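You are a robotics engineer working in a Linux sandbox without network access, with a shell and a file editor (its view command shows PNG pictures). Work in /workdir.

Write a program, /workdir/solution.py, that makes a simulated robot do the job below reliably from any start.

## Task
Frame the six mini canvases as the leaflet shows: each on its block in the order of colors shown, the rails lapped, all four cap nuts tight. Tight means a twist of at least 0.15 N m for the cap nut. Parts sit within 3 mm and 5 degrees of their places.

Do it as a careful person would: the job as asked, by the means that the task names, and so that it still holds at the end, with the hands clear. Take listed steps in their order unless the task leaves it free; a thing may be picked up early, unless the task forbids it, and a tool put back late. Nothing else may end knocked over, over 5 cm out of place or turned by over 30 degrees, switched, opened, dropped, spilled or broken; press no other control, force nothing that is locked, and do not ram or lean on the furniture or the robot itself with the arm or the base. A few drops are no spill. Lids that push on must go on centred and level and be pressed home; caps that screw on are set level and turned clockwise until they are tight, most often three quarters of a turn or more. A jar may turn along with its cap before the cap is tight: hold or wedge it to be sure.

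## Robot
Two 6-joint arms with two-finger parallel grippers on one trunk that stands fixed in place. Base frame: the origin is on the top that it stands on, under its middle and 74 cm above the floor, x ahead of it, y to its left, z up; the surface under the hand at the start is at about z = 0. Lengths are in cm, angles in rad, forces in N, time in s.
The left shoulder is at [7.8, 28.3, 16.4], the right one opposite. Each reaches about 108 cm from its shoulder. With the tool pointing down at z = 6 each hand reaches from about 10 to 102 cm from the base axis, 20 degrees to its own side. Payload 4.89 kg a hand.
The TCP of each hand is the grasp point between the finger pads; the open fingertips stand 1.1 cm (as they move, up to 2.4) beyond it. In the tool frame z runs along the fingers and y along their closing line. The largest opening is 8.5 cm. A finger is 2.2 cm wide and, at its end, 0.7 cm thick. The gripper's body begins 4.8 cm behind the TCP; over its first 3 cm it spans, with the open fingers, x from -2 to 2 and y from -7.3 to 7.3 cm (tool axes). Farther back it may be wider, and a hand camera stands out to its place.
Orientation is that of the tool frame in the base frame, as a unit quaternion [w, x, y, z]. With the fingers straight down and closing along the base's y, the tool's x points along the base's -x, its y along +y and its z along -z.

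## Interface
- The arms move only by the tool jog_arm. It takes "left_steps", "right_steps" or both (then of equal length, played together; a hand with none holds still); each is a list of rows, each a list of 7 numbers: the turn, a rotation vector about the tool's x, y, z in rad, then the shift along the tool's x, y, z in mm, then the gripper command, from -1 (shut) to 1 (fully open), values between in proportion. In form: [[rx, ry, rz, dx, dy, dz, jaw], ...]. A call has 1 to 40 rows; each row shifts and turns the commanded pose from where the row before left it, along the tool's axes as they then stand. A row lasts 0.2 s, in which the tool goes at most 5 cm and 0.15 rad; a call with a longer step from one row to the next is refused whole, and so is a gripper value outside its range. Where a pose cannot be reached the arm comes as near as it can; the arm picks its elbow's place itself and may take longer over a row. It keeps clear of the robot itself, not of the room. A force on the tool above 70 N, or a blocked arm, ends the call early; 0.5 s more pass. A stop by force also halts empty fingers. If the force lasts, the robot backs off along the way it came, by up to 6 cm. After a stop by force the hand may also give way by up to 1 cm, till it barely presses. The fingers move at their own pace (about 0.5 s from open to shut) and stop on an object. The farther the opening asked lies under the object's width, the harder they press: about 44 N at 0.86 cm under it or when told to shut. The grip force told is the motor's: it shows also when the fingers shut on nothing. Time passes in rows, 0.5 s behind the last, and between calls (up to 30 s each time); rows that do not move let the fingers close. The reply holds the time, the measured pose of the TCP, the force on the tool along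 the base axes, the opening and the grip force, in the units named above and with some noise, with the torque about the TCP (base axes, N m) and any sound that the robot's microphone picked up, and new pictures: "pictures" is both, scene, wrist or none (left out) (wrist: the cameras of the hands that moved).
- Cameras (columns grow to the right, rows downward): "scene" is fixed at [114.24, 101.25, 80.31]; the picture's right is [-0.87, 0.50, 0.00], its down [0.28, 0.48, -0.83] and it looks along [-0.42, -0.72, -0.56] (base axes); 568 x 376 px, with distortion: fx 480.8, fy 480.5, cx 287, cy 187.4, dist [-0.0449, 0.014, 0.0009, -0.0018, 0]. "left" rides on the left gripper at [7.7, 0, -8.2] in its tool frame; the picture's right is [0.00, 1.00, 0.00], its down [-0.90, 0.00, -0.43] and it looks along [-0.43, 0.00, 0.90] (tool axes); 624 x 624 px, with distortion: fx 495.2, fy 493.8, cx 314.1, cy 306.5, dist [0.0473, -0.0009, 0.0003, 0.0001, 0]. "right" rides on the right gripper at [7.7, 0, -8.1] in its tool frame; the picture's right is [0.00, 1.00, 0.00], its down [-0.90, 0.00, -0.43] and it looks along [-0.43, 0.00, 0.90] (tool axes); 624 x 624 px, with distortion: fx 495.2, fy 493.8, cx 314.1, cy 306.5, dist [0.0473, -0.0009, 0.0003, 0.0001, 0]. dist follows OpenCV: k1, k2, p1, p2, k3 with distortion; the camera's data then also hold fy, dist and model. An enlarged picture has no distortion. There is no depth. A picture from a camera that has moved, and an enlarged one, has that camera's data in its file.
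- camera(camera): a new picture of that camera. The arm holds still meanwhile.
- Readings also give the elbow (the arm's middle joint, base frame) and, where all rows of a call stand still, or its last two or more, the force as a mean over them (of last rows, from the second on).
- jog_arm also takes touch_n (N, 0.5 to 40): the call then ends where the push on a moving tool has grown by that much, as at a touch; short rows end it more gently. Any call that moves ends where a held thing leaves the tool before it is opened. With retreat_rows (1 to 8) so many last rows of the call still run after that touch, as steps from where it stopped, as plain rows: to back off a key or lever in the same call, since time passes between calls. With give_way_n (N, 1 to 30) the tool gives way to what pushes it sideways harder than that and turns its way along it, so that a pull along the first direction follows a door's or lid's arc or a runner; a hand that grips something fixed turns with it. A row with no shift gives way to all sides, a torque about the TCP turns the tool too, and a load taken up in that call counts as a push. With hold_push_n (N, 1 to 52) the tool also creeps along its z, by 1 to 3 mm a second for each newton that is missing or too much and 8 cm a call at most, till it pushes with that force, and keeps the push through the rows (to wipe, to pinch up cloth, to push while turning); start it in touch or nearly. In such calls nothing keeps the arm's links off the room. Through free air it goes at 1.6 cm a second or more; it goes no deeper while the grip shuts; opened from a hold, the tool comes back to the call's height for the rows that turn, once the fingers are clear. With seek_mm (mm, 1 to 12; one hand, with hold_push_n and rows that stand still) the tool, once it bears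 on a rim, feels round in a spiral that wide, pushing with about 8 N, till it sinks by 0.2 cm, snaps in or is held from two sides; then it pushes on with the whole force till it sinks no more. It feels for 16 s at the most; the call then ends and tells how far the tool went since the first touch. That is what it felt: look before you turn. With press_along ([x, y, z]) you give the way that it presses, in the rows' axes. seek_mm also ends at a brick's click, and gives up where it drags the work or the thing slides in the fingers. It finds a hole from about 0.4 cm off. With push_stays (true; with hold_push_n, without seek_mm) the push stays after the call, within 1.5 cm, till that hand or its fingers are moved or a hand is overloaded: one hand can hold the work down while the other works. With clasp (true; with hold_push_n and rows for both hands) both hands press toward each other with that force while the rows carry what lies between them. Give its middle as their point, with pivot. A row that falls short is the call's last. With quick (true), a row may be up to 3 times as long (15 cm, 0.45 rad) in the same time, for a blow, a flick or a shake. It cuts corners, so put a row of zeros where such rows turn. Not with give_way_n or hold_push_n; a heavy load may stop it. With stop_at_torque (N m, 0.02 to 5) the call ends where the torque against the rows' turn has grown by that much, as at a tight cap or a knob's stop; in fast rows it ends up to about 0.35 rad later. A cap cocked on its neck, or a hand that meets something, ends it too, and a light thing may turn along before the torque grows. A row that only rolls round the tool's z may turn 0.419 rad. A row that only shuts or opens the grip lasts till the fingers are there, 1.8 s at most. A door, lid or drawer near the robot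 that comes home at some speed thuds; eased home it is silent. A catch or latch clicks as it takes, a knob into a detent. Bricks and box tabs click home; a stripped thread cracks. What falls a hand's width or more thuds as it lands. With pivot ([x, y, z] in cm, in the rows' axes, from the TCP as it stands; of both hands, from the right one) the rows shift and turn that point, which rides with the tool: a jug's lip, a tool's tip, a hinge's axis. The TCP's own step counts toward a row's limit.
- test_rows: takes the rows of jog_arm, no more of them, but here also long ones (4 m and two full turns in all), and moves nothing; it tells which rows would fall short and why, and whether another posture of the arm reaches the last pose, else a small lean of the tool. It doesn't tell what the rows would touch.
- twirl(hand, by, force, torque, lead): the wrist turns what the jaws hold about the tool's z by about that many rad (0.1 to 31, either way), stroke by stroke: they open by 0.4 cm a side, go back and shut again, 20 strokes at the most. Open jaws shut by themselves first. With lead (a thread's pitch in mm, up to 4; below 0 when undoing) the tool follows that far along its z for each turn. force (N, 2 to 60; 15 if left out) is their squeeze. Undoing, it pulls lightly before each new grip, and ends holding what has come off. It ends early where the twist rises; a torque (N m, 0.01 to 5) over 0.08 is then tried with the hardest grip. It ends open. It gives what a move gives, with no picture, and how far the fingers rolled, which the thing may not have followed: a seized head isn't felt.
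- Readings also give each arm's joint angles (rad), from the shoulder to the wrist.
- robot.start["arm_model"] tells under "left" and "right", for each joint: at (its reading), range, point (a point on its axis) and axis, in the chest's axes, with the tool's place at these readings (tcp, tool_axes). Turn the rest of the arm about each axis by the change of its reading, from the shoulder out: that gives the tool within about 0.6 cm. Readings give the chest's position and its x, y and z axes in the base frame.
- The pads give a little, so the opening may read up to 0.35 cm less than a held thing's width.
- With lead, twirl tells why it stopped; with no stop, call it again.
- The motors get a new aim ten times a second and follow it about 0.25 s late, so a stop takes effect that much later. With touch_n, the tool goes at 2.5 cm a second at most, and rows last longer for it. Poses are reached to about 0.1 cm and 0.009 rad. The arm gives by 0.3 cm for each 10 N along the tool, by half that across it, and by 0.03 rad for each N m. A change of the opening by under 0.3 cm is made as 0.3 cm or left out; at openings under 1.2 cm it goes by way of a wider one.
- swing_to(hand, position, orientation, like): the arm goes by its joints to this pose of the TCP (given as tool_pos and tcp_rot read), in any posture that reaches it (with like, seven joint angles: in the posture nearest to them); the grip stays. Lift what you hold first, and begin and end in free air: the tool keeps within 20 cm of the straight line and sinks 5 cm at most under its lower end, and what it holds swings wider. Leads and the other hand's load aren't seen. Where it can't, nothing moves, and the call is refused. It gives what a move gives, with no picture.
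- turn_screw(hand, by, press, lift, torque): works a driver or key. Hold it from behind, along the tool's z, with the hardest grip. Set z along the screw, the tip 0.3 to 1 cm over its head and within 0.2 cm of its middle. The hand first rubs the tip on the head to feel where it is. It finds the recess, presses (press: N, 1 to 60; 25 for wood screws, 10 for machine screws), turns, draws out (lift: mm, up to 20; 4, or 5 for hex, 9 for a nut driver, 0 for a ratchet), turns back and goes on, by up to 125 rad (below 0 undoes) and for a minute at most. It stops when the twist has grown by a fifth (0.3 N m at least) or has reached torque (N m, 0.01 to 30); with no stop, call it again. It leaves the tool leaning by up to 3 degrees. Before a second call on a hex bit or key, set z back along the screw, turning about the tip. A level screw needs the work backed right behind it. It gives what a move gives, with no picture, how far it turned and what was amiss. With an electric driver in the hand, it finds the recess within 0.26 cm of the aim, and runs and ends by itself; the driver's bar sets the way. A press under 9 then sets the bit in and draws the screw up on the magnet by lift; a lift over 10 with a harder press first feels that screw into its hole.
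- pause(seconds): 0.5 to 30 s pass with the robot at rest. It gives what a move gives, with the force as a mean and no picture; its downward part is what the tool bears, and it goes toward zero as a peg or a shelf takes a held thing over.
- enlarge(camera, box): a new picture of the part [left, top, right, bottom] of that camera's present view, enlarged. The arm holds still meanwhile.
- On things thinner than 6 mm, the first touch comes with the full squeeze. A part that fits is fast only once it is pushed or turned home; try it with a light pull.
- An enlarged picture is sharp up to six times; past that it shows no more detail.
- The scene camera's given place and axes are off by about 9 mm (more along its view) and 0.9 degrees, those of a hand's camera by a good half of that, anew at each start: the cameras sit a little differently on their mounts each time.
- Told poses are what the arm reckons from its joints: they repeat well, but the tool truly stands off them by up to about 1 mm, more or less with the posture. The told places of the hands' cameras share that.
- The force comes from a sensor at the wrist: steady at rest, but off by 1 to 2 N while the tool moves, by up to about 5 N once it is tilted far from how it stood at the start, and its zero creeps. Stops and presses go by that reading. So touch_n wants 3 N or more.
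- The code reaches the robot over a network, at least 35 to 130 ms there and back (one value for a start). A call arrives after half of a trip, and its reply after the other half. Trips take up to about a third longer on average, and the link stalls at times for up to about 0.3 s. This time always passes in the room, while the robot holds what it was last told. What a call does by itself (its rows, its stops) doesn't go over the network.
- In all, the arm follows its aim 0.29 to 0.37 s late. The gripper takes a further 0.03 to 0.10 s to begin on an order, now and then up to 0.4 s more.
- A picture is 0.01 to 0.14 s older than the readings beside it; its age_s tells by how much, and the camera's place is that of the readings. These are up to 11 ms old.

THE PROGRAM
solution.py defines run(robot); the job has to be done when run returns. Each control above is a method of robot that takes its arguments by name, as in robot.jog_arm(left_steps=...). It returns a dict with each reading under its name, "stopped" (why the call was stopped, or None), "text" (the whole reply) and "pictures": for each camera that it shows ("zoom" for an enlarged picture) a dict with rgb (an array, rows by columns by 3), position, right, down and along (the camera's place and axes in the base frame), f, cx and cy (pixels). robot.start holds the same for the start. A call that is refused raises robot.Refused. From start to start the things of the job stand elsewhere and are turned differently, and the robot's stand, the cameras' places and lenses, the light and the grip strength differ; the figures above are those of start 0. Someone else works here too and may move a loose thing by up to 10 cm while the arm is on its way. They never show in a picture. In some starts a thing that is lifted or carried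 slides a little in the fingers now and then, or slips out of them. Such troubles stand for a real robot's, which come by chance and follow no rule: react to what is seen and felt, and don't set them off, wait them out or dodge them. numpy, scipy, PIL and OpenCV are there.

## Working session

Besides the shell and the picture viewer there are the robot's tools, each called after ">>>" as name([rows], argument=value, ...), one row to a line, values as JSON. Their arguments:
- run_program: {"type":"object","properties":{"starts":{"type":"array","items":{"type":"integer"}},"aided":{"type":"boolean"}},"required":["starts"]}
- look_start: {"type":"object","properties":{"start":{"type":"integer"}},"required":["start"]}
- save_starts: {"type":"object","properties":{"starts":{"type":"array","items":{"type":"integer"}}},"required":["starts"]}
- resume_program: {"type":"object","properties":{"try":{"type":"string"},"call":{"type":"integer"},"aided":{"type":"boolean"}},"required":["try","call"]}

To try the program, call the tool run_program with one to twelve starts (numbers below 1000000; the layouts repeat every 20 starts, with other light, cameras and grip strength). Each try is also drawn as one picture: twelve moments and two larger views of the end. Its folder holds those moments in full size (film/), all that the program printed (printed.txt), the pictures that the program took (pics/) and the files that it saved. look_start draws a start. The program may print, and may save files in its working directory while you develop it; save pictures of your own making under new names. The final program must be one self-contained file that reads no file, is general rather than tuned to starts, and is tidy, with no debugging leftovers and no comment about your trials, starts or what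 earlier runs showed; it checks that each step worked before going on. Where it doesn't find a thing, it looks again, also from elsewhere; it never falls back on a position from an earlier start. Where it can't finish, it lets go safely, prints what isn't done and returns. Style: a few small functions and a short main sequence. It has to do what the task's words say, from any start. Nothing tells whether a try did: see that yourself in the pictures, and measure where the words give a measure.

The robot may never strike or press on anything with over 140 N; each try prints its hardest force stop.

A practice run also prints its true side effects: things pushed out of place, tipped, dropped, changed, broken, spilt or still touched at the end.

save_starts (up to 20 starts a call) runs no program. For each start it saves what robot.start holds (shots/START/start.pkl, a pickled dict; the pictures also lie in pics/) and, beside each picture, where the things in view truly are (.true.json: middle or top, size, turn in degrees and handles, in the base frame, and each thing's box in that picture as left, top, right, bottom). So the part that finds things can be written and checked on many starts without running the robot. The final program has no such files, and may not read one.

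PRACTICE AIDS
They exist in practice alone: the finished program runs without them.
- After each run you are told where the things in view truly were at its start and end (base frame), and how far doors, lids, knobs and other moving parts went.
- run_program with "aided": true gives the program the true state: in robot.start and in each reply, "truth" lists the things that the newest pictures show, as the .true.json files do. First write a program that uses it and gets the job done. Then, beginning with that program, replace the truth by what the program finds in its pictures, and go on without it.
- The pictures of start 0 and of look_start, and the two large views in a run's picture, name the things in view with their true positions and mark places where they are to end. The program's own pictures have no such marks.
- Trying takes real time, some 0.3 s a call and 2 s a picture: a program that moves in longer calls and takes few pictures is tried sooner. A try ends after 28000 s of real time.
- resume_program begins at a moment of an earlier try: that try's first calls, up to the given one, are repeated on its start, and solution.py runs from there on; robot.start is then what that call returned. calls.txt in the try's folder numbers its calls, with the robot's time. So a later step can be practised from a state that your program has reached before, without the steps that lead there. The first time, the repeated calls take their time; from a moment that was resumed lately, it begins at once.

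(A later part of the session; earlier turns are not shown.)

>>> run_program(starts=[0,1,2,3,4,5,6,7,8,9], aided=true)

```text
start 0: the program ran to its end; ended at 46 s after 22 calls; force stops 0; side effects: none; picture: runs/006_start0/film.png
truly, at the start (base frame, cm): frame backboard middle [56.8, 1.0, 2.2], turned -174.0 degrees; long rail middle [59.2, -36.6, 1.9], turned -176.0 degrees; short rail middle [59.8, -30.7, 1.9], turned -176.0 degrees; long rail middle [58.4, -25.0, 1.9], turned -176.0 degrees; short rail middle [59.0, -19.2, 1.9], turned -176.0 degrees; purple mini canvas middle [49.5, 31.0, 1.5], turned 90.0 degrees; pink mini canvas middle [58.4, 41.4, 1.5], turned 8.0 degrees; orange mini canvas middle [49.5, 22.5, 1.5], turned 90.0 degrees; yellow mini canvas middle [57.9, 22.3, 1.5], turned -157.0 degrees; teal mini canvas middle [49.5, 39.5, 1.5], turned 90.0 degrees; blue mini canvas middle [57.6, 31.5, 1.5], turned 3.0 degrees; cap nut middle [69.5, 22.3, 1.6], turned 90.0 degrees; cap nut middle [65.8, 28.3, 1.6], turned 125.0 degrees; cap nut middle [71.0, 30.1, 1.6], turned 101.0 degrees; cap nut middle [74.9, 38.8, 1.0], turned 91.0 degrees; parts board middle [58.6, -27.9, 0.5], turned 94.0 degrees
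truly, at the end (base frame, cm): frame backboard middle [56.8, 1.0, 2.2], turned -174.0 degrees; long rail middle [59.2, -36.6, 1.9], turned -176.0 degrees; short rail middle [59.8, -30.7, 1.9], turned -176.0 degrees; long rail middle [58.4, -25.0, 1.9], turned -176.0 degrees; short rail middle [59.0, -19.2, 1.9], turned -176.0 degrees; purple mini canvas middle [49.5, 31.0, 1.5], turned 90.0 degrees; pink mini canvas middle [58.4, 41.4, 1.5], turned 8.0 degrees; orange mini canvas middle [49.5, 22.5, 1.5], turned 90.0 degrees; yellow mini canvas middle [57.9, 22.3, 1.5], turned -157.0 degrees; teal mini canvas middle [49.5, 39.5, 1.5], turned 90.0 degrees; blue mini canvas middle [57.6, 31.5, 1.5], turned 3.0 degrees; cap nut middle [69.5, 22.3, 1.6], turned 90.0 degrees; cap nut middle [65.8, 28.3, 1.6], turned 125.0 degrees; cap nut middle [71.0, 30.1, 1.6], turned 101.0 degrees; cap nut middle [74.9, 38.8, 1.0], turned 91.0 degrees; parts board middle [57.5, 31.0, 0.5], turned 90.0 degrees

start 1: the program ran to its end; ended at 47 s after 22 calls; force stops 0; side effects: none; picture: runs/006_start1/film.png
truly, at the start (base frame, cm): frame backboard middle [50.2, 0.6, 2.2], turned -12.0 degrees; long rail middle [49.3, -37.6, 1.9], turned 170.0 degrees; short rail middle [51.3, -32.1, 1.9], turned 170.0 degrees; long rail middle [51.3, -26.2, 1.9], turned 170.0 degrees; short rail middle [48.0, -20.1, 1.9], turned -12.0 degrees; purple mini canvas middle [44.5, 31.0, 1.5], turned 90.0 degrees; pink mini canvas middle [55.5, 39.5, 1.5], turned 90.0 degrees; orange mini canvas middle [46.7, 20.1, 1.5], turned -18.0 degrees; yellow mini canvas middle [58.7, 19.4, 1.5], turned -91.0 degrees; teal mini canvas middle [44.5, 39.5, 1.5], turned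 90.0 degrees; blue mini canvas middle [54.0, 30.7, 1.5], turned 175.0 degrees; cap nut middle [67.6, 35.8, 1.6], turned 93.0 degrees; cap nut middle [69.9, 24.0, 1.0], turned 85.0 degrees; cap nut middle [62.4, 30.1, 1.6], turned -66.0 degrees; cap nut middle [59.9, 34.3, 1.6], turned 125.0 degrees; parts board middle [50.8, -29.1, 0.5], turned 80.0 degrees
truly, at the end (base frame, cm): frame backboard middle [50.2, 0.6, 2.2], turned -12.0 degrees; long rail middle [49.3, -37.6, 1.9], turned 170.0 degrees; short rail middle [51.3, -32.1, 1.9], turned 170.0 degrees; long rail middle [51.3, -26.2, 1.9], turned 170.0 degrees; short rail middle [48.0, -20.1, 1.9], turned -12.0 degrees; purple mini canvas middle [44.5, 31.0, 1.5], turned 90.0 degrees; pink mini canvas middle [55.5, 39.5, 1.5], turned 90.0 degrees; orange mini canvas middle [46.7, 20.1, 1.5], turned -18.0 degrees; yellow mini canvas middle [58.7, 19.4, 1.5], turned -91.0 degrees; teal mini canvas middle [44.5, 39.5, 1.5], turned 90.0 degrees; blue mini canvas middle [54.0, 30.7, 1.5], turned 175.0 degrees; cap nut middle [67.6, 35.8, 1.6], turned 93.0 degrees; cap nut middle [69.9, 24.0, 1.0], turned 85.0 degrees; cap nut middle [62.4, 30.1, 1.6], turned -66.0 degrees; cap nut middle [59.9, 34.3, 1.6], turned 125.0 degrees; parts board middle [52.5, 31.0, 0.5], turned 90.0 degrees

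start 2: the program ran to its end; ended at 47 s after 22 calls; force stops 0; side effects: none; picture: runs/006_start2/film.png
truly, at the start (base frame, cm): frame backboard middle [58.5, 0.1, 2.2], turned 77.0 degrees; long rail middle [54.6, -40.0, 1.9], turned -180.0 degrees; short rail middle [57.7, -33.1, 1.9], turned -179.0 degrees; long rail middle [56.6, -27.3, 1.9], turned -179.0 degrees; short rail middle [57.5, -21.5, 1.9], turned -179.0 degrees; purple mini canvas middle [44.5, 31.0, 1.5], turned 90.0 degrees; pink mini canvas middle [55.5, 39.5, 1.5], turned 90.0 degrees; orange mini canvas middle [45.7, 20.7, 1.5], turned -178.0 degrees; yellow mini canvas middle [55.5, 22.5, 1.5], turned 90.0 degrees; teal mini canvas middle [46.6, 38.8, 1.5], turned -80.0 degrees; blue mini canvas middle [56.9, 30.8, 1.5], turned -176.0 degrees; cap nut middle [66.1, 17.1, 1.0], turned -5.0 degrees; cap nut middle [64.5, 28.1, 1.6], turned 90.0 degrees; cap nut middle [62.1, 20.9, 1.6], turned 164.0 degrees; cap nut middle [63.8, 38.1, 1.6], turned -153.0 degrees; parts board middle [56.6, -30.2, 0.5], turned 91.0 degrees
truly, at the end (base frame, cm): frame backboard middle [58.5, 0.1, 2.2], turned 77.0 degrees; long rail middle [54.6, -40.0, 1.9], turned -180.0 degrees; short rail middle [57.7, -33.1, 1.9], turned -179.0 degrees; long rail middle [56.6, -27.3, 1.9], turned -179.0 degrees; short rail middle [57.5, -21.5, 1.9], turned -179.0 degrees; purple mini canvas middle [44.5, 31.0, 1.5], turned 90.0 degrees; pink mini canvas middle [55.5, 39.5, 1.5], turned 90.0 degrees; orange mini canvas middle [45.7, 20.7, 1.5], turned -178.0 degrees; yellow mini canvas middle [55.5, 22.5, 1.5], turned 90.0 degrees; teal mini canvas middle [46.6, 38.8, 1.5],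 turned -80.0 degrees; blue mini canvas middle [56.9, 30.8, 1.5], turned -176.0 degrees; cap nut middle [66.1, 17.1, 1.0], turned -5.0 degrees; cap nut middle [64.5, 28.1, 1.6], turned 90.0 degrees; cap nut middle [62.1, 20.9, 1.6], turned 164.0 degrees; cap nut middle [63.8, 38.1, 1.6], turned -153.0 degrees; parts board middle [52.5, 31.0, 0.5], turned 90.0 degrees

start 3: the program ran to its end; ended at 46 s after 22 calls; force stops 0; side effects: none; picture: runs/006_start3/film.png
truly, at the start (base frame, cm): frame backboard middle [47.6, 3.5, 2.2], turned 90.0 degrees; long rail middle [48.9, -39.3, 1.9], turned -9.0 degrees; short rail middle [54.2, -32.3, 1.9], turned 177.0 degrees; long rail middle [53.5, -26.5, 1.9], turned 177.0 degrees; short rail middle [54.8, -15.1, 1.1], turned -5.0 degrees; pink mini canvas middle [55.5, 39.5, 1.5], turned 90.0 degrees; orange mini canvas middle [46.4, 23.4, 1.5], turned 91.0 degrees; yellow mini canvas middle [55.5, 22.5, 1.5], turned 90.0 degrees; teal mini canvas middle [44.5, 39.5, 1.5], turned 90.0 degrees; blue mini canvas middle [55.5, 31.0, 1.5], turned 90.0 degrees; cap nut middle [64.5, 22.3, 1.6], turned 90.0 degrees; cap nut middle [70.0, 22.0, 1.0], turned -92.0 degrees; cap nut middle [66.4, 36.4, 1.6], turned 143.0 degrees; cap nut middle [63.6, 26.2, 1.6], turned 68.0 degrees; parts board middle [52.5, 31.0, 0.5], turned 90.0 degrees; parts board middle [53.3, -29.4, 0.5], turned 87.0 degrees
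truly, at the end (base frame, cm): frame backboard middle [47.6, 3.5, 2.2], turned 90.0 degrees; long rail middle [48.9, -39.3, 1.9], turned -9.0 degrees; short rail middle [54.2, -32.3, 1.9], turned 177.0 degrees; long rail middle [53.5, -26.5, 1.9], turned 177.0 degrees; short rail middle [54.8, -15.1, 1.1], turned -5.0 degrees; purple mini canvas middle [44.5, 31.0, 1.5], turned 90.0 degrees; pink mini canvas middle [55.5, 39.5, 1.5], turned 90.0 degrees; orange mini canvas middle [46.4, 23.4, 1.5], turned 91.0 degrees; yellow mini canvas middle [55.5, 22.5, 1.5], turned 90.0 degrees; teal mini canvas middle [44.5, 39.5, 1.5], turned 90.0 degrees; blue mini canvas middle [55.5, 31.0, 1.5], turned 90.0 degrees; cap nut middle [64.5, 22.3, 1.6], turned 90.0 degrees; cap nut middle [70.0, 22.0, 1.0], turned -92.0 degrees; cap nut middle [66.4, 36.4, 1.6], turned 143.0 degrees; cap nut middle [63.6, 26.2, 1.6], turned 68.0 degrees; parts board middle [52.5, 31.0, 0.5], turned 90.0 degrees

start 4: the program ran to its end; ended at 49 s after 22 calls; force stops 0; side effects: none; picture: runs/006_start4/film.png
truly, at the start (base frame, cm): frame backboard middle [50.2, 0.1, 2.2], turned 92.0 degrees; long rail middle [49.7, -37.2, 1.9], turned 179.0 degrees; short rail middle [46.5, -33.5, 1.9], turned 180.0 degrees; long rail middle [50.0, -25.6, 1.9], turned 179.0 degrees; short rail middle [51.1, -19.8, 1.9], turned 179.0 degrees; purple mini canvas middle [47.2, 31.4, 1.5], turned 172.0 degrees; pink mini canvas middle [54.7, 40.7, 1.5], turned -53.0 degrees; orange mini canvas middle [50.6, 20.5, 1.5], turned 26.0 degrees; yellow mini canvas middle [61.3, 23.1, 1.5], turned 74.0 degrees; teal mini canvas middle [44.5, 39.5, 1.5], turned 90.0 degrees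; blue mini canvas middle [55.5, 31.0, 1.5], turned 90.0 degrees; cap nut middle [69.8, 34.8, 1.0], turned 99.0 degrees; cap nut middle [65.5, 29.6, 1.6], turned -80.0 degrees; cap nut middle [67.4, 39.2, 1.6], turned -51.0 degrees; cap nut middle [62.3, 40.5, 1.6], turned 35.0 degrees; parts board middle [52.5, 31.0, 0.5], turned 90.0 degrees
truly, at the end (base frame, cm): frame backboard middle [50.2, 0.1, 2.2], turned 92.0 degrees; long rail middle [49.7, -37.2, 1.9], turned 179.0 degrees; short rail middle [46.5, -33.5, 1.9], turned 180.0 degrees; long rail middle [50.0, -25.6, 1.9], turned 179.0 degrees; short rail middle [51.1, -19.8, 1.9], turned 179.0 degrees; purple mini canvas middle [47.2, 31.4, 1.5], turned 172.0 degrees; pink mini canvas middle [54.7, 40.7, 1.5], turned -53.0 degrees; orange mini canvas middle [50.6, 20.5, 1.5], turned 26.0 degrees; yellow mini canvas middle [61.3, 23.1, 1.5], turned 74.0 degrees; teal mini canvas middle [44.5, 39.5, 1.5], turned 90.0 degrees; blue mini canvas middle [55.5, 31.0, 1.5], turned 90.0 degrees; cap nut middle [69.8, 34.8, 1.0], turned 99.0 degrees; cap nut middle [65.5, 29.6, 1.6], turned -80.0 degrees; cap nut middle [67.4, 39.2, 1.6], turned -51.0 degrees; cap nut middle [62.3, 40.5, 1.6], turned 35.0 degrees; parts board middle [52.5, 31.0, 0.5], turned 90.0 degrees

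start 5: the program ran to its end; ended at 46 s after 22 calls; force stops 0; side effects: none; picture: runs/006_start5/film.png
truly, at the start (base frame, cm): frame backboard middle [53.9, -4.0, 2.2], turned 1.0 degrees; long rail middle [54.2, -39.0, 1.9], turned 176.0 degrees; short rail middle [55.6, -33.2, 1.9], turned 176.0 degrees; long rail middle [59.5, -27.5, 1.9], turned 170.0 degrees; short rail middle [56.5, -21.7, 1.9], turned 176.0 degrees; purple mini canvas middle [49.5, 31.0, 1.5], turned 90.0 degrees; pink mini canvas middle [60.5, 39.5, 1.5], turned 90.0 degrees; orange mini canvas middle [50.7, 22.2, 1.5], turned 106.0 degrees; yellow mini canvas middle [60.5, 22.5, 1.5], turned 90.0 degrees; teal mini canvas middle [49.5, 39.5, 1.5], turned 90.0 degrees; blue mini canvas middle [60.5, 31.0, 1.5], turned 90.0 degrees; cap nut middle [74.5, 18.2, 1.0], turned 58.0 degrees; cap nut middle [74.8, 27.2, 1.0], turned 83.0 degrees; cap nut middle [67.2, 26.8, 1.6], turned 76.0 degrees; cap nut middle [67.2, 41.0, 1.6], turned -144.0 degrees; parts board middle [57.5, 31.0, 0.5], turned 90.0 degrees
truly, at the end (base frame, cm): frame backboard middle [53.9, -4.0, 2.2], turned 1.0 degrees; long rail middle [54.2, -39.0, 1.9], turned 176.0 degrees; short rail middle [55.6, -33.2, 1.9], turned 176.0 degrees; long rail middle [59.5, -27.5, 1.9], turned 170.0 degrees; short rail middle [56.5, -21.7, 1.9], turned 176.0 degrees; purple mini canvas middle [49.5, 31.0, 1.5], turned 90.0 degrees; pink mini canvas middle [60.5, 39.5, 1.5], turned 90.0 degrees; orange mini canvas middle [50.7, 22.2, 1.5], turned 106.0 degrees; yellow mini canvas middle [60.5, 22.5, 1.5], turned 90.0 degrees; teal mini canvas middle [49.5, 39.5, 1.5], turned 90.0 degrees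; blue mini canvas middle [60.5, 31.0, 1.5], turned 90.0 degrees; cap nut middle [74.5, 18.2, 1.0], turned 58.0 degrees; cap nut middle [74.8, 27.2, 1.0], turned 83.0 degrees; cap nut middle [67.2, 26.8, 1.6], turned 76.0 degrees; cap nut middle [67.2, 41.0, 1.6], turned -144.0 degrees; parts board middle [57.5, 31.0, 0.5], turned 90.0 degrees

start 6: the program ran to its end; ended at 47 s after 22 calls; force stops 0; side effects: none; picture: runs/006_start6/film.png
truly, at the start (base frame, cm): frame backboard middle [52.7, 5.9, 2.2], turned -158.0 degrees; long rail middle [54.4, -33.4, 1.9], turned 179.0 degrees; short rail middle [53.0, -25.3, 1.9], turned -2.0 degrees; long rail middle [54.6, -21.8, 1.9], turned 179.0 degrees; short rail middle [55.7, -16.0, 1.9], turned 179.0 degrees; purple mini canvas middle [44.5, 36.0, 1.5], turned 90.0 degrees; pink mini canvas middle [57.5, 43.3, 1.5], turned -91.0 degrees; orange mini canvas middle [46.0, 29.4, 1.5], turned -97.0 degrees; yellow mini canvas middle [58.8, 28.0, 1.5], turned 14.0 degrees; teal mini canvas middle [44.9, 45.4, 1.5], turned -134.0 degrees; blue mini canvas middle [55.5, 36.0, 1.5], turned 90.0 degrees; cap nut middle [64.5, 27.3, 1.6], turned 90.0 degrees; cap nut middle [66.8, 32.6, 1.6], turned 161.0 degrees; cap nut middle [52.7, 28.5, 1.6], turned 29.0 degrees; cap nut middle [66.5, 43.1, 1.6], turned -117.0 degrees; leaflet middle [22.5, -2.2, 13.3], turned 86.0 degrees
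truly, at the end (base frame, cm): frame backboard middle [52.7, 5.9, 2.2], turned -158.0 degrees; long rail middle [54.4, -33.4, 1.9], turned 179.0 degrees; short rail middle [53.0, -25.3, 1.9], turned -2.0 degrees; long rail middle [54.6, -21.8, 1.9], turned 179.0 degrees; short rail middle [55.7, -16.0, 1.9], turned 179.0 degrees; purple mini canvas middle [44.5, 36.0, 1.5], turned 90.0 degrees; pink mini canvas middle [57.5, 43.3, 1.5], turned -91.0 degrees; orange mini canvas middle [46.0, 29.4, 1.5], turned -97.0 degrees; yellow mini canvas middle [58.8, 28.0, 1.5], turned 14.0 degrees; teal mini canvas middle [44.9, 45.4, 1.5], turned -134.0 degrees; blue mini canvas middle [55.5, 36.0, 1.5], turned 90.0 degrees; cap nut middle [64.5, 27.3, 1.6], turned 90.0 degrees; cap nut middle [66.8, 32.6, 1.6], turned 161.0 degrees; cap nut middle [52.7, 28.5, 1.6], turned 29.0 degrees; cap nut middle [66.5, 43.1, 1.6], turned -117.0 degrees; parts board middle [52.5, 36.0, 0.5], turned 90.0 degrees

start 7: the program ran to its end; ended at 48 s after 22 calls; force stops 0; side effects: none; picture: runs/006_start7/film.png
truly, at the start (base frame, cm): frame backboard middle [65.9, 3.9, 2.2], turned -91.0 degrees; long rail middle [58.7, -34.7, 1.9], turned -175.0 degrees; short rail middle [58.7, -26.2, 1.9], turned -179.0 degrees; long rail middle [59.8, -20.4, 1.9], turned 10.0 degrees; short rail middle [58.5, -14.6, 1.9], turned -179.0 degrees; purple mini canvas middle [49.5, 36.0, 1.5], turned 90.0 degrees; pink mini canvas middle [63.1, 44.9, 1.5], turned -97.0 degrees; orange mini canvas middle [49.5, 24.4, 1.5], turned 147.0 degrees; yellow mini canvas middle [60.5, 27.5, 1.5], turned 90.0 degrees; teal mini canvas middle [50.8, 46.3, 1.5], turned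 47.0 degrees; blue mini canvas middle [60.5, 36.0, 1.5], turned 90.0 degrees; cap nut middle [72.9, 28.0, 1.6], turned 69.0 degrees; cap nut middle [69.5, 33.1, 1.6], turned 90.0 degrees; cap nut middle [71.5, 40.5, 1.6], turned -114.0 degrees; cap nut middle [69.5, 44.7, 1.6], turned 90.0 degrees; parts board middle [57.5, 36.0, 0.5], turned 90.0 degrees
truly, at the end (base frame, cm): frame backboard middle [65.9, 3.9, 2.2], turned -91.0 degrees; long rail middle [58.7, -34.7, 1.9], turned -175.0 degrees; short rail middle [58.7, -26.2, 1.9], turned -179.0 degrees; long rail middle [59.8, -20.4, 1.9], turned 10.0 degrees; short rail middle [58.5, -14.6, 1.9], turned -179.0 degrees; purple mini canvas middle [49.5, 36.0, 1.5], turned 90.0 degrees; pink mini canvas middle [63.1, 44.9, 1.5], turned -97.0 degrees; orange mini canvas middle [49.5, 24.4, 1.5], turned 147.0 degrees; yellow mini canvas middle [60.5, 27.5, 1.5], turned 90.0 degrees; teal mini canvas middle [50.8, 46.3, 1.5], turned 47.0 degrees; blue mini canvas middle [60.5, 36.0, 1.5], turned 90.0 degrees; cap nut middle [72.9, 28.0, 1.6], turned 69.0 degrees; cap nut middle [69.5, 33.1, 1.6], turned 90.0 degrees; cap nut middle [71.5, 40.5, 1.6], turned -114.0 degrees; cap nut middle [69.5, 44.7, 1.6], turned 90.0 degrees; parts board middle [57.5, 36.0, 0.5], turned 90.0 degrees

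start 8: the program ran to its end; ended at 44 s after 22 calls; force stops 0; side effects: none; picture: runs/006_start8/film.png
truly, at the start (base frame, cm): frame backboard middle [55.7, -0.2, 2.2], turned 89.0 degrees; long rail middle [52.1, -39.2, 1.9], turned -179.0 degrees; short rail middle [53.0, -33.4, 1.9], turned -179.0 degrees; long rail middle [56.0, -24.4, 1.9], turned -179.0 degrees; short rail middle [59.9, -19.6, 1.9], turned 2.0 degrees; purple mini canvas middle [44.5, 31.0, 1.5], turned 90.0 degrees; pink mini canvas middle [55.5, 39.5, 1.5], turned 90.0 degrees; orange mini canvas middle [44.5, 22.5, 1.5], turned 90.0 degrees; yellow mini canvas middle [58.4, 20.6, 1.5], turned 170.0 degrees; teal mini canvas middle [44.5, 39.5, 1.5], turned 90.0 degrees; blue mini canvas middle [54.7, 31.5, 1.5], turned 55.0 degrees; cap nut middle [67.2, 18.0, 1.1], turned 137.0 degrees; cap nut middle [63.4, 30.0, 1.6], turned 145.0 degrees; cap nut middle [64.5, 33.9, 1.6], turned 90.0 degrees; cap nut middle [64.4, 41.9, 1.6], turned 135.0 degrees; parts board middle [52.5, 31.0, 0.5], turned 90.0 degrees
truly, at the end (base frame, cm): frame backboard middle [55.7, -0.2, 2.2], turned 89.0 degrees; long rail middle [52.1, -39.2, 1.9], turned -179.0 degrees; short rail middle [53.0, -33.4, 1.9], turned -179.0 degrees; long rail middle [56.0, -24.4, 1.9], turned -179.0 degrees; short rail middle [59.9, -19.6, 1.9], turned 2.0 degrees; purple mini canvas middle [44.5, 31.0, 1.5], turned 90.0 degrees; pink mini canvas middle [55.5, 39.5, 1.5], turned 90.0 degrees; orange mini canvas middle [44.5, 22.5, 1.5], turned 90.0 degrees; yellow mini canvas middle [58.4, 20.6, 1.5], turned 170.0 degrees; teal mini canvas middle [44.5, 39.5, 1.5], turned 90.0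 degrees; blue mini canvas middle [54.7, 31.5, 1.5], turned 55.0 degrees; cap nut middle [67.2, 18.0, 1.1], turned 137.0 degrees; cap nut middle [63.4, 30.0, 1.6], turned 145.0 degrees; cap nut middle [64.5, 33.9, 1.6], turned 90.0 degrees; cap nut middle [64.4, 41.9, 1.6], turned 135.0 degrees; parts board middle [52.5, 31.0, 0.5], turned 90.0 degrees

start 9: the program ran to its end; ended at 44 s after 22 calls; force stops 0; side effects: none; picture: runs/006_start9/film.png
truly, at the start (base frame, cm): frame backboard middle [59.2, 1.0, 2.2], turned 17.0 degrees; long rail middle [56.0, -39.7, 1.9], turned 171.0 degrees; short rail middle [57.9, -34.1, 1.9], turned 171.0 degrees; long rail middle [57.8, -28.2, 1.9], turned 171.0 degrees; short rail middle [59.7, -22.7, 1.9], turned 171.0 degrees; purple mini canvas middle [49.5, 31.0, 1.5], turned 90.0 degrees; pink mini canvas middle [60.5, 39.5, 1.5], turned 90.0 degrees; orange mini canvas middle [49.5, 22.5, 1.5], turned 90.0 degrees; yellow mini canvas middle [64.6, 21.7, 1.5], turned -16.0 degrees; teal mini canvas middle [49.5, 39.5, 1.5], turned 90.0 degrees; blue mini canvas middle [60.5, 31.0, 1.5], turned 90.0 degrees; cap nut middle [71.8, 19.7, 1.6], turned 170.0 degrees; cap nut middle [71.5, 32.8, 1.6], turned -52.0 degrees; cap nut middle [74.9, 38.3, 1.0], turned -94.0 degrees; cap nut middle [69.5, 39.7, 1.6], turned 90.0 degrees; parts board middle [57.4, -31.1, 0.5], turned 81.0 degrees
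truly, at the end (base frame, cm): frame backboard middle [59.2, 1.0, 2.2], turned 17.0 degrees; long rail middle [56.0, -39.7, 1.9], turned 171.0 degrees; short rail middle [57.9, -34.1, 1.9], turned 171.0 degrees; long rail middle [57.8, -28.2, 1.9], turned 171.0 degrees; short rail middle [59.7, -22.7, 1.9], turned 171.0 degrees; purple mini canvas middle [49.5, 31.0, 1.5], turned 90.0 degrees; pink mini canvas middle [60.5, 39.5, 1.5], turned 90.0 degrees; orange mini canvas middle [49.5, 22.5, 1.5], turned 90.0 degrees; yellow mini canvas middle [64.6, 21.7, 1.5], turned -16.0 degrees; teal mini canvas middle [49.5, 39.5, 1.5], turned 90.0 degrees; blue mini canvas middle [60.5, 31.0, 1.5], turned 90.0 degrees; cap nut middle [71.8, 19.7, 1.6], turned 170.0 degrees; cap nut middle [71.5, 32.8, 1.6], turned -52.0 degrees; cap nut middle [74.9, 38.3, 1.0], turned -94.0 degrees; cap nut middle [69.5, 39.7, 1.6], turned 90.0 degrees; parts board middle [57.5, 31.0, 0.5], turned 90.0 degrees
```

>>> run_program(starts=[10,11,12,13,14,15,16,17,18,19], aided=true)

```text
start 10: the program ran to its end; ended at 46 s after 22 calls; force stops 0; side effects: none; picture: runs/007_start10/film.png
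truly, at the start (base frame, cm): frame backboard middle [54.7, 1.4, 2.2], turned 92.0 degrees; long rail middle [48.3, -38.8, 1.9], turned 7.0 degrees; short rail middle [54.0, -32.9, 1.9], turned -177.0 degrees; long rail middle [52.7, -27.2, 1.9], turned -177.0 degrees; short rail middle [46.0, -21.2, 1.9], turned 171.0 degrees; purple mini canvas middle [44.5, 31.0, 1.5], turned 90.0 degrees; pink mini canvas middle [55.5, 39.5, 1.5], turned 90.0 degrees; orange mini canvas middle [49.4, 21.6, 1.5], turned 92.0 degrees; yellow mini canvas middle [66.1, 22.6, 1.5], turned -98.0 degrees; teal mini canvas middle [44.5, 39.5, 1.5], turned 90.0 degrees; blue mini canvas middle [59.2, 30.8, 1.5], turned -172.0 degrees; cap nut middle [67.2, 33.5, 1.6], turned 139.0 degrees; cap nut middle [52.6, 31.3, 1.6], turned 54.0 degrees; cap nut middle [56.7, 17.4, 1.0], turned -175.0 degrees; cap nut middle [64.5, 39.7, 1.6], turned 90.0 degrees; parts board middle [52.8, -30.1, 0.5], turned 93.0 degrees
truly, at the end (base frame, cm): frame backboard middle [54.7, 1.4, 2.2], turned 92.0 degrees; long rail middle [48.3, -38.8, 1.9], turned 7.0 degrees; short rail middle [54.0, -32.9, 1.9], turned -177.0 degrees; long rail middle [52.7, -27.2, 1.9], turned -177.0 degrees; short rail middle [46.0, -21.2, 1.9], turned 171.0 degrees; purple mini canvas middle [44.5, 31.0, 1.5], turned 90.0 degrees; pink mini canvas middle [55.5, 39.5, 1.5], turned 90.0 degrees; orange mini canvas middle [49.4, 21.6, 1.5], turned 92.0 degrees; yellow mini canvas middle [66.1, 22.6, 1.5], turned -98.0 degrees; teal mini canvas middle [44.5, 39.5, 1.5], turned 90.0 degrees; blue mini canvas middle [59.2, 30.8, 1.5], turned -172.0 degrees; cap nut middle [67.2, 33.5, 1.6], turned 139.0 degrees; cap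 nut middle [52.6, 31.3, 1.6], turned 54.0 degrees; cap nut middle [56.7, 17.4, 1.0], turned -175.0 degrees; cap nut middle [64.5, 39.7, 1.6], turned 90.0 degrees; parts board middle [52.5, 31.0, 0.5], turned 90.0 degrees

start 11: the program ran to its end; ended at 45 s after 22 calls; force stops 0; side effects: none; picture: runs/007_start11/film.png
truly, at the start (base frame, cm): frame backboard middle [56.6, 0.2, 2.2], turned -103.0 degrees; long rail middle [53.9, -39.7, 1.9], turned -176.0 degrees; short rail middle [54.4, -33.9, 1.9], turned -176.0 degrees; long rail middle [51.4, -28.5, 1.9], turned 175.0 degrees; short rail middle [53.5, -22.3, 1.9], turned -176.0 degrees; purple mini canvas middle [44.5, 31.0, 1.5], turned 90.0 degrees; pink mini canvas middle [57.9, 39.1, 1.5], turned -106.0 degrees; orange mini canvas middle [44.5, 22.5, 1.5], turned 90.0 degrees; yellow mini canvas middle [53.9, 23.1, 1.5], turned -105.0 degrees; teal mini canvas middle [44.5, 39.5, 1.5], turned 90.0 degrees; blue mini canvas middle [55.5, 31.0, 1.5], turned 90.0 degrees; cap nut middle [50.9, 36.7, 1.6], turned -52.0 degrees; cap nut middle [62.3, 32.5, 1.6], turned 88.0 degrees; cap nut middle [65.8, 37.3, 1.6], turned -41.0 degrees; cap nut middle [69.8, 19.7, 1.0], turned -90.0 degrees; parts board middle [52.5, 31.0, 0.5], turned 90.0 degrees
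truly, at the end (base frame, cm): frame backboard middle [56.6, 0.2, 2.2], turned -103.0 degrees; long rail middle [53.9, -39.7, 1.9], turned -176.0 degrees; short rail middle [54.4, -33.9, 1.9], turned -176.0 degrees; long rail middle [51.4, -28.5, 1.9], turned 175.0 degrees; short rail middle [53.5, -22.3, 1.9], turned -176.0 degrees; purple mini canvas middle [44.5, 31.0, 1.5], turned 90.0 degrees; pink mini canvas middle [57.9, 39.1, 1.5], turned -106.0 degrees; orange mini canvas middle [44.5, 22.5, 1.5], turned 90.0 degrees; yellow mini canvas middle [53.9, 23.1, 1.5], turned -105.0 degrees; teal mini canvas middle [44.5, 39.5, 1.5], turned 90.0 degrees; blue mini canvas middle [55.5, 31.0, 1.5], turned 90.0 degrees; cap nut middle [50.9, 36.7, 1.6], turned -52.0 degrees; cap nut middle [62.3, 32.5, 1.6], turned 88.0 degrees; cap nut middle [65.8, 37.3, 1.6], turned -41.0 degrees; cap nut middle [69.8, 19.7, 1.0], turned -90.0 degrees; parts board middle [52.5, 31.0, 0.5], turned 90.0 degrees

start 12: the program ran to its end; ended at 45 s after 22 calls; force stops 0; side effects: none; picture: runs/007_start12/film.png
truly, at the start (base frame, cm): frame backboard middle [51.1, 1.0, 2.2], turned 78.0 degrees; long rail middle [53.0, -38.3, 1.9], turned -179.0 degrees; short rail middle [59.5, -31.4, 1.9], turned -172.0 degrees; long rail middle [52.8, -26.7, 1.9], turned -179.0 degrees; short rail middle [53.6, -20.9, 1.9], turned -179.0 degrees; purple mini canvas middle [44.5, 31.0, 1.5], turned 90.0 degrees; pink mini canvas middle [55.5, 39.5, 1.5], turned 90.0 degrees; orange mini canvas middle [44.5, 22.5, 1.5], turned 90.0 degrees; yellow mini canvas middle [55.5, 22.5, 1.5], turned 90.0 degrees; teal mini canvas middle [44.5, 39.5, 1.5],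 turned 90.0 degrees; blue mini canvas middle [55.5, 31.0, 1.5], turned 90.0 degrees; cap nut middle [61.2, 33.7, 1.6], turned 88.0 degrees; cap nut middle [64.9, 32.1, 1.6], turned 62.0 degrees; cap nut middle [67.3, 23.1, 1.6], turned -159.0 degrees; cap nut middle [70.0, 40.1, 1.0], turned -88.0 degrees; parts board middle [52.5, 31.0, 0.5], turned 90.0 degrees
truly, at the end (base frame, cm): frame backboard middle [51.1, 1.0, 2.2], turned 78.0 degrees; long rail middle [53.0, -38.3, 1.9], turned -179.0 degrees; short rail middle [59.5, -31.4, 1.9], turned -172.0 degrees; long rail middle [52.8, -26.7, 1.9], turned -179.0 degrees; short rail middle [53.6, -20.9, 1.9], turned -179.0 degrees; purple mini canvas middle [44.5, 31.0, 1.5], turned 90.0 degrees; pink mini canvas middle [55.5, 39.5, 1.5], turned 90.0 degrees; orange mini canvas middle [44.5, 22.5, 1.5], turned 90.0 degrees; yellow mini canvas middle [55.5, 22.5, 1.5], turned 90.0 degrees; teal mini canvas middle [44.5, 39.5, 1.5], turned 90.0 degrees; blue mini canvas middle [55.5, 31.0, 1.5], turned 90.0 degrees; cap nut middle [61.2, 33.7, 1.6], turned 88.0 degrees; cap nut middle [64.9, 32.1, 1.6], turned 62.0 degrees; cap nut middle [67.3, 23.1, 1.6], turned -159.0 degrees; cap nut middle [70.0, 40.1, 1.0], turned -88.0 degrees; parts board middle [52.5, 31.0, 0.5], turned 90.0 degrees

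start 13: the program ran to its end; ended at 49 s after 22 calls; force stops 0; side effects: none; picture: runs/007_start13/film.png
truly, at the start (base frame, cm): frame backboard middle [55.2, 5.2, 2.2], turned 92.0 degrees; long rail middle [51.8, -34.9, 1.9], turned 1.0 degrees; short rail middle [59.0, -26.4, 1.9], turned 180.0 degrees; long rail middle [58.0, -20.6, 1.9], turned 180.0 degrees; short rail middle [59.0, -14.8, 1.9], turned 180.0 degrees; purple mini canvas middle [49.6, 37.6, 1.5], turned 85.0 degrees; pink mini canvas middle [60.5, 44.5, 1.5], turned 90.0 degrees; orange mini canvas middle [49.8, 28.5, 1.5], turned -174.0 degrees; yellow mini canvas middle [59.5, 24.9, 1.5], turned 178.0 degrees; teal mini canvas middle [50.4, 46.3, 1.5], turned 15.0 degrees; blue mini canvas middle [60.5, 36.0, 1.5], turned 90.0 degrees; cap nut middle [66.9, 26.8, 1.6], turned -11.0 degrees; cap nut middle [69.0, 46.8, 1.6], turned -10.0 degrees; cap nut middle [72.8, 26.9, 1.6], turned -1.0 degrees; cap nut middle [69.7, 38.7, 1.6], turned 171.0 degrees; leaflet middle [24.6, 6.3, 13.3], turned 105.0 degrees
truly, at the end (base frame, cm): frame backboard middle [55.2, 5.2, 2.2], turned 92.0 degrees; long rail middle [51.8, -34.9, 1.9], turned 1.0 degrees; short rail middle [59.0, -26.4, 1.9], turned 180.0 degrees; long rail middle [58.0, -20.6, 1.9], turned 180.0 degrees; short rail middle [59.0, -14.8, 1.9], turned 180.0 degrees; purple mini canvas middle [49.6, 37.6, 1.5], turned 85.0 degrees; pink mini canvas middle [60.5, 44.5, 1.5], turned 90.0 degrees; orange mini canvas middle [49.8, 28.5, 1.5], turned -174.0 degrees; yellow mini canvas middle [59.5, 24.9, 1.5], turned 178.0 degrees; teal mini canvas middle [50.4, 46.3, 1.5], turned 15.0 degrees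; blue mini canvas middle [60.5, 36.0, 1.5], turned 90.0 degrees; cap nut middle [66.9, 26.8, 1.6], turned -11.0 degrees; cap nut middle [69.0, 46.8, 1.6], turned -10.0 degrees; cap nut middle [72.8, 26.9, 1.6], turned -1.0 degrees; cap nut middle [69.7, 38.7, 1.6], turned 171.0 degrees; parts board middle [57.5, 36.0, 0.5], turned 90.0 degrees

start 14: the program ran to its end; ended at 49 s after 22 calls; force stops 0; side effects: none; picture: runs/007_start14/film.png
truly, at the start (base frame, cm): frame backboard middle [54.7, -0.1, 2.2], turned -173.0 degrees; long rail middle [55.3, -37.4, 1.9], turned 176.0 degrees; short rail middle [56.8, -31.7, 1.9], turned 176.0 degrees; long rail middle [56.2, -25.8, 1.9], turned 176.0 degrees; short rail middle [57.6, -20.1, 1.9], turned 176.0 degrees; purple mini canvas middle [44.5, 31.0, 1.5], turned 90.0 degrees; pink mini canvas middle [55.5, 39.5, 1.5], turned 90.0 degrees; orange mini canvas middle [44.5, 22.5, 1.5], turned 90.0 degrees; yellow mini canvas middle [55.6, 25.3, 1.5], turned 88.0 degrees; teal mini canvas middle [44.5, 39.5, 1.5], turned 90.0 degrees; blue mini canvas middle [64.7, 34.8, 1.5], turned 70.0 degrees; cap nut middle [63.7, 24.2, 1.6], turned -33.0 degrees; cap nut middle [66.6, 19.6, 1.6], turned 149.0 degrees; cap nut middle [61.9, 19.2, 1.6], turned 104.0 degrees; cap nut middle [62.0, 41.4, 1.6], turned 105.0 degrees; parts board middle [52.5, 31.0, 0.5], turned 90.0 degrees
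truly, at the end (base frame, cm): frame backboard middle [54.7, -0.1, 2.2], turned -173.0 degrees; long rail middle [55.3, -37.4, 1.9], turned 176.0 degrees; short rail middle [56.8, -31.7, 1.9], turned 176.0 degrees; long rail middle [56.2, -25.8, 1.9], turned 176.0 degrees; short rail middle [57.6, -20.1, 1.9], turned 176.0 degrees; purple mini canvas middle [44.5, 31.0, 1.5], turned 90.0 degrees; pink mini canvas middle [55.5, 39.5, 1.5], turned 90.0 degrees; orange mini canvas middle [44.5, 22.5, 1.5], turned 90.0 degrees; yellow mini canvas middle [55.6, 25.3, 1.5], turned 88.0 degrees; teal mini canvas middle [44.5, 39.5, 1.5], turned 90.0 degrees; blue mini canvas middle [64.7, 34.8, 1.5], turned 70.0 degrees; cap nut middle [63.7, 24.2, 1.6], turned -33.0 degrees; cap nut middle [66.6, 19.6, 1.6], turned 149.0 degrees; cap nut middle [61.9, 19.2, 1.6], turned 104.0 degrees; cap nut middle [62.0, 41.4, 1.6], turned 105.0 degrees; parts board middle [52.5, 31.0, 0.5], turned 90.0 degrees

start 15: the program ran to its end; ended at 47 s after 22 calls; force stops 0; side effects: none; picture: runs/007_start15/film.png
truly, at the start (base frame, cm): frame backboard middle [50.4, 1.2, 2.2], turned 91.0 degrees; long rail middle [55.7, -39.9, 1.9], turned 177.0 degrees; short rail middle [57.0, -34.1, 1.9], turned 177.0 degrees; long rail middle [49.1, -27.6, 1.9], turned -10.0 degrees; short rail middle [60.2, -21.8, 1.9], turned 178.0 degrees; purple mini canvas middle [44.5, 31.0, 1.5], turned 90.0 degrees; pink mini canvas middle [55.1, 41.5, 1.5], turned 56.0 degrees; orange mini canvas middle [50.2, 22.2, 1.5], turned -171.0 degrees; yellow mini canvas middle [57.9, 22.7, 1.5], turned 3.0 degrees; teal mini canvas middle [44.5, 39.5, 1.5], turned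 90.0 degrees; blue mini canvas middle [55.5, 31.0, 1.5], turned 90.0 degrees; cap nut middle [67.1, 17.2, 1.0], turned 178.0 degrees; cap nut middle [66.0, 26.3, 1.6], turned -100.0 degrees; cap nut middle [62.1, 32.6, 1.6], turned 48.0 degrees; cap nut middle [64.5, 39.7, 1.6], turned 90.0 degrees; parts board middle [52.5, 31.0, 0.5], turned 90.0 degrees
truly, at the end (base frame, cm): frame backboard middle [50.4, 1.2, 2.2], turned 91.0 degrees; long rail middle [55.7, -39.9, 1.9], turned 177.0 degrees; short rail middle [57.0, -34.1, 1.9], turned 177.0 degrees; long rail middle [49.1, -27.6, 1.9], turned -10.0 degrees; short rail middle [60.2, -21.8, 1.9], turned 178.0 degrees; purple mini canvas middle [44.5, 31.0, 1.5], turned 90.0 degrees; pink mini canvas middle [55.1, 41.5, 1.5], turned 56.0 degrees; orange mini canvas middle [50.2, 22.2, 1.5], turned -171.0 degrees; yellow mini canvas middle [57.9, 22.7, 1.5], turned 3.0 degrees; teal mini canvas middle [44.5, 39.5, 1.5], turned 90.0 degrees; blue mini canvas middle [55.5, 31.0, 1.5], turned 90.0 degrees; cap nut middle [67.1, 17.2, 1.0], turned 178.0 degrees; cap nut middle [66.0, 26.3, 1.6], turned -100.0 degrees; cap nut middle [62.1, 32.6, 1.6], turned 48.0 degrees; cap nut middle [64.5, 39.7, 1.6], turned 90.0 degrees; parts board middle [56.1, -31.2, 0.5], turned 87.0 degrees

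start 16: the program ran to its end; ended at 46 s after 22 calls; force stops 0; side effects: none; picture: runs/007_start16/film.png
truly, at the start (base frame, cm): frame backboard middle [49.0, -0.4, 2.2], turned -83.0 degrees; long rail middle [50.5, -39.6, 1.9], turned 171.0 degrees; short rail middle [52.4, -34.0, 1.9], turned 171.0 degrees; long rail middle [52.3, -28.1, 1.9], turned 171.0 degrees; short rail middle [54.2, -22.5, 1.9], turned 171.0 degrees; purple mini canvas middle [44.5, 31.0, 1.5], turned 90.0 degrees; pink mini canvas middle [64.9, 37.1, 1.5], turned 47.0 degrees; orange mini canvas middle [44.5, 22.5, 1.5], turned 90.0 degrees; yellow mini canvas middle [54.5, 18.5, 1.4], turned -90.0 degrees; teal mini canvas middle [47.2, 40.6, 1.5], turned -99.0 degrees; blue mini canvas middle [55.5, 31.0, 1.5], turned 90.0 degrees; cap nut middle [61.0, 22.9, 1.6], turned -113.0 degrees; cap nut middle [60.4, 17.1, 1.0], turned -5.0 degrees; cap nut middle [70.0, 30.9, 1.0], turned -83.0 degrees; cap nut middle [57.1, 25.0, 1.6], turned 163.0 degrees; parts board middle [52.5, 31.0, 0.5], turned 90.0 degrees
truly, at the end (base frame, cm): frame backboard middle [49.0, -0.4, 2.2], turned -83.0 degrees; long rail middle [50.5, -39.6, 1.9], turned 171.0 degrees; short rail middle [52.4, -34.0, 1.9], turned 171.0 degrees; long rail middle [52.3, -28.1, 1.9], turned 171.0 degrees; short rail middle [54.2, -22.5, 1.9], turned 171.0 degrees; purple mini canvas middle [44.5, 31.0, 1.5], turned 90.0 degrees; pink mini canvas middle [64.9, 37.1, 1.5], turned 47.0 degrees; orange mini canvas middle [44.5, 22.5, 1.5], turned 90.0 degrees; yellow mini canvas middle [54.5, 18.5, 1.4], turned -90.0 degrees; teal mini canvas middle [47.2, 40.6, 1.5], turned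 -99.0 degrees; blue mini canvas middle [55.5, 31.0, 1.5], turned 90.0 degrees; cap nut middle [61.0, 22.9, 1.6], turned -113.0 degrees; cap nut middle [60.4, 17.1, 1.0], turned -5.0 degrees; cap nut middle [70.0, 30.9, 1.0], turned -83.0 degrees; cap nut middle [57.1, 25.0, 1.6], turned 163.0 degrees; parts board middle [52.5, 31.0, 0.5], turned 90.0 degrees

start 17: the program ran to its end; ended at 45 s after 22 calls; force stops 0; side effects: none; picture: runs/007_start17/film.png
truly, at the start (base frame, cm): frame backboard middle [50.3, -0.7, 2.2], turned 88.0 degrees; long rail middle [49.5, -38.6, 1.9], turned 173.0 degrees; short rail middle [54.5, -34.0, 1.9], turned -179.0 degrees; long rail middle [50.9, -27.1, 1.9], turned 173.0 degrees; short rail middle [47.3, -20.2, 1.9], turned -7.0 degrees; purple mini canvas middle [44.5, 31.0, 1.5], turned 90.0 degrees; pink mini canvas middle [53.6, 39.4, 1.5], turned -98.0 degrees; orange mini canvas middle [45.9, 19.8, 1.5], turned -172.0 degrees; yellow mini canvas middle [56.7, 20.2, 1.5], turned -48.0 degrees; teal mini canvas middle [44.5, 39.5, 1.5], turned 90.0 degrees; blue mini canvas middle [57.4, 30.4, 1.5], turned -172.0 degrees; cap nut middle [69.8, 32.8, 1.0], turned -94.0 degrees; cap nut middle [64.5, 28.1, 1.6], turned 90.0 degrees; cap nut middle [66.6, 18.1, 1.2], turned -53.0 degrees; cap nut middle [66.0, 38.7, 1.6], turned -75.0 degrees; parts board middle [52.5, 31.0, 0.5], turned 90.0 degrees
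truly, at the end (base frame, cm): frame backboard middle [50.3, -0.7, 2.2], turned 88.0 degrees; long rail middle [49.5, -38.6, 1.9], turned 173.0 degrees; short rail middle [54.5, -34.0, 1.9], turned -179.0 degrees; long rail middle [50.9, -27.1, 1.9], turned 173.0 degrees; short rail middle [47.3, -20.2, 1.9], turned -7.0 degrees; purple mini canvas middle [44.5, 31.0, 1.5], turned 90.0 degrees; pink mini canvas middle [53.6, 39.4, 1.5], turned -98.0 degrees; orange mini canvas middle [45.9, 19.8, 1.5], turned -172.0 degrees; yellow mini canvas middle [56.7, 20.2, 1.5], turned -48.0 degrees; teal mini canvas middle [44.5, 39.5, 1.5], turned 90.0 degrees; blue mini canvas middle [57.4, 30.4, 1.5], turned -172.0 degrees; cap nut middle [69.8, 32.8, 1.0], turned -94.0 degrees; cap nut middle [64.5, 28.1, 1.6], turned 90.0 degrees; cap nut middle [66.6, 18.1, 1.2], turned -53.0 degrees; cap nut middle [66.0, 38.7, 1.6], turned -75.0 degrees; parts board middle [52.5, 31.0, 0.5], turned 90.0 degrees

start 18: the program ran to its end; ended at 44 s after 22 calls; force stops 0; side effects: none; picture: runs/007_start18/film.png
truly, at the start (base frame, cm): frame backboard middle [54.7, 4.1, 2.2], turned 93.0 degrees; long rail middle [57.0, -33.5, 1.9], turned 170.0 degrees; short rail middle [52.8, -27.4, 1.9], turned 176.0 degrees; long rail middle [52.2, -21.5, 1.9], turned 176.0 degrees; short rail middle [53.6, -15.8, 1.9], turned 176.0 degrees; purple mini canvas middle [44.5, 36.0, 1.5], turned 90.0 degrees; pink mini canvas middle [55.5, 44.5, 1.5], turned 90.0 degrees; orange mini canvas middle [46.2, 25.3, 1.5], turned 163.0 degrees; yellow mini canvas middle [55.5, 27.5, 1.5], turned 90.0 degrees; teal mini canvas middle [45.4, 46.4, 1.5], turned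 122.0 degrees; blue mini canvas middle [55.5, 36.0, 1.5], turned 90.0 degrees; cap nut middle [63.4, 26.1, 1.6], turned 147.0 degrees; cap nut middle [67.7, 30.8, 1.6], turned 85.0 degrees; cap nut middle [66.7, 35.7, 1.6], turned 16.0 degrees; cap nut middle [67.4, 43.4, 1.6], turned -59.0 degrees; parts board middle [52.5, 36.0, 0.5], turned 90.0 degrees
truly, at the end (base frame, cm): frame backboard middle [54.7, 4.1, 2.2], turned 93.0 degrees; long rail middle [57.0, -33.5, 1.9], turned 170.0 degrees; short rail middle [52.8, -27.4, 1.9], turned 176.0 degrees; long rail middle [52.2, -21.5, 1.9], turned 176.0 degrees; short rail middle [53.6, -15.8, 1.9], turned 176.0 degrees; purple mini canvas middle [44.5, 36.0, 1.5], turned 90.0 degrees; pink mini canvas middle [55.5, 44.5, 1.5], turned 90.0 degrees; orange mini canvas middle [46.2, 25.3, 1.5], turned 163.0 degrees; yellow mini canvas middle [55.5, 27.5, 1.5], turned 90.0 degrees; teal mini canvas middle [45.4, 46.4, 1.5], turned 122.0 degrees; blue mini canvas middle [55.5, 36.0, 1.5], turned 90.0 degrees; cap nut middle [63.4, 26.1, 1.6], turned 147.0 degrees; cap nut middle [67.7, 30.8, 1.6], turned 85.0 degrees; cap nut middle [66.7, 35.7, 1.6], turned 16.0 degrees; cap nut middle [67.4, 43.4, 1.6], turned -59.0 degrees; parts board middle [52.5, 36.0, 0.5], turned 90.0 degrees

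start 19: the program ran to its end; ended at 44 s after 22 calls; force stops 0; side effects: none; picture: runs/007_start19/film.png
truly, at the start (base frame, cm): frame backboard middle [46.8, 2.7, 2.2], turned 93.0 degrees; long rail middle [56.0, -39.2, 1.9], turned -167.0 degrees; short rail middle [55.7, -33.3, 1.9], turned -167.0 degrees; long rail middle [55.0, -27.2, 1.9], turned -175.0 degrees; short rail middle [54.3, -20.8, 1.9], turned 8.0 degrees; purple mini canvas middle [44.5, 31.0, 1.5], turned 90.0 degrees; pink mini canvas middle [59.5, 41.7, 1.5], turned 22.0 degrees; orange mini canvas middle [44.5, 22.5, 1.5], turned 90.0 degrees; yellow mini canvas middle [55.5, 22.5, 1.5], turned 90.0 degrees; teal mini canvas middle [44.5, 39.5, 1.5], turned 90.0 degrees; blue mini canvas middle [55.5, 31.0, 1.5], turned 90.0 degrees; cap nut middle [66.9, 20.7, 1.6], turned 41.0 degrees; cap nut middle [61.9, 26.6, 1.6], turned 69.0 degrees; cap nut middle [62.6, 33.5, 1.6], turned -98.0 degrees; cap nut middle [69.9, 38.9, 1.0], turned -94.0 degrees; parts board middle [52.5, 31.0, 0.5], turned 90.0 degrees
truly, at the end (base frame, cm): frame backboard middle [46.8, 2.7, 2.2], turned 93.0 degrees; long rail middle [56.0, -39.2, 1.9], turned -167.0 degrees; short rail middle [55.7, -33.3, 1.9], turned -167.0 degrees; long rail middle [55.0, -27.2, 1.9], turned -175.0 degrees; short rail middle [54.3, -20.8, 1.9], turned 8.0 degrees; purple mini canvas middle [44.5, 31.0, 1.5], turned 90.0 degrees; pink mini canvas middle [59.5, 41.7, 1.5], turned 22.0 degrees; orange mini canvas middle [44.5, 22.5, 1.5], turned 90.0 degrees; yellow mini canvas middle [55.5, 22.5, 1.5], turned 90.0 degrees; teal mini canvas middle [44.5, 39.5, 1.5], turned 90.0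 degrees; blue mini canvas middle [55.5, 31.0, 1.5], turned 90.0 degrees; cap nut middle [66.9, 20.7, 1.6], turned 41.0 degrees; cap nut middle [61.9, 26.6, 1.6], turned 69.0 degrees; cap nut middle [62.6, 33.5, 1.6], turned -98.0 degrees; cap nut middle [69.9, 38.9, 1.0], turned -94.0 degrees; parts board middle [52.5, 31.0, 0.5], turned 90.0 degrees
```

```bash
cd /workdir; ls runs/006_start3 runs/007_start13; df -h . | tail -1; du -sh runs
```

```text
runs/006_start3:
calls.txt
data.pkl
film
film.png
log.txt
pics
printed.txt
solution.py

runs/007_start13:
calls.txt
data.pkl
film
film.png
log.txt
pics
printed.txt
solution.py
/dev/vda        252G  2.2G   80G   3% /
711M	runs
```

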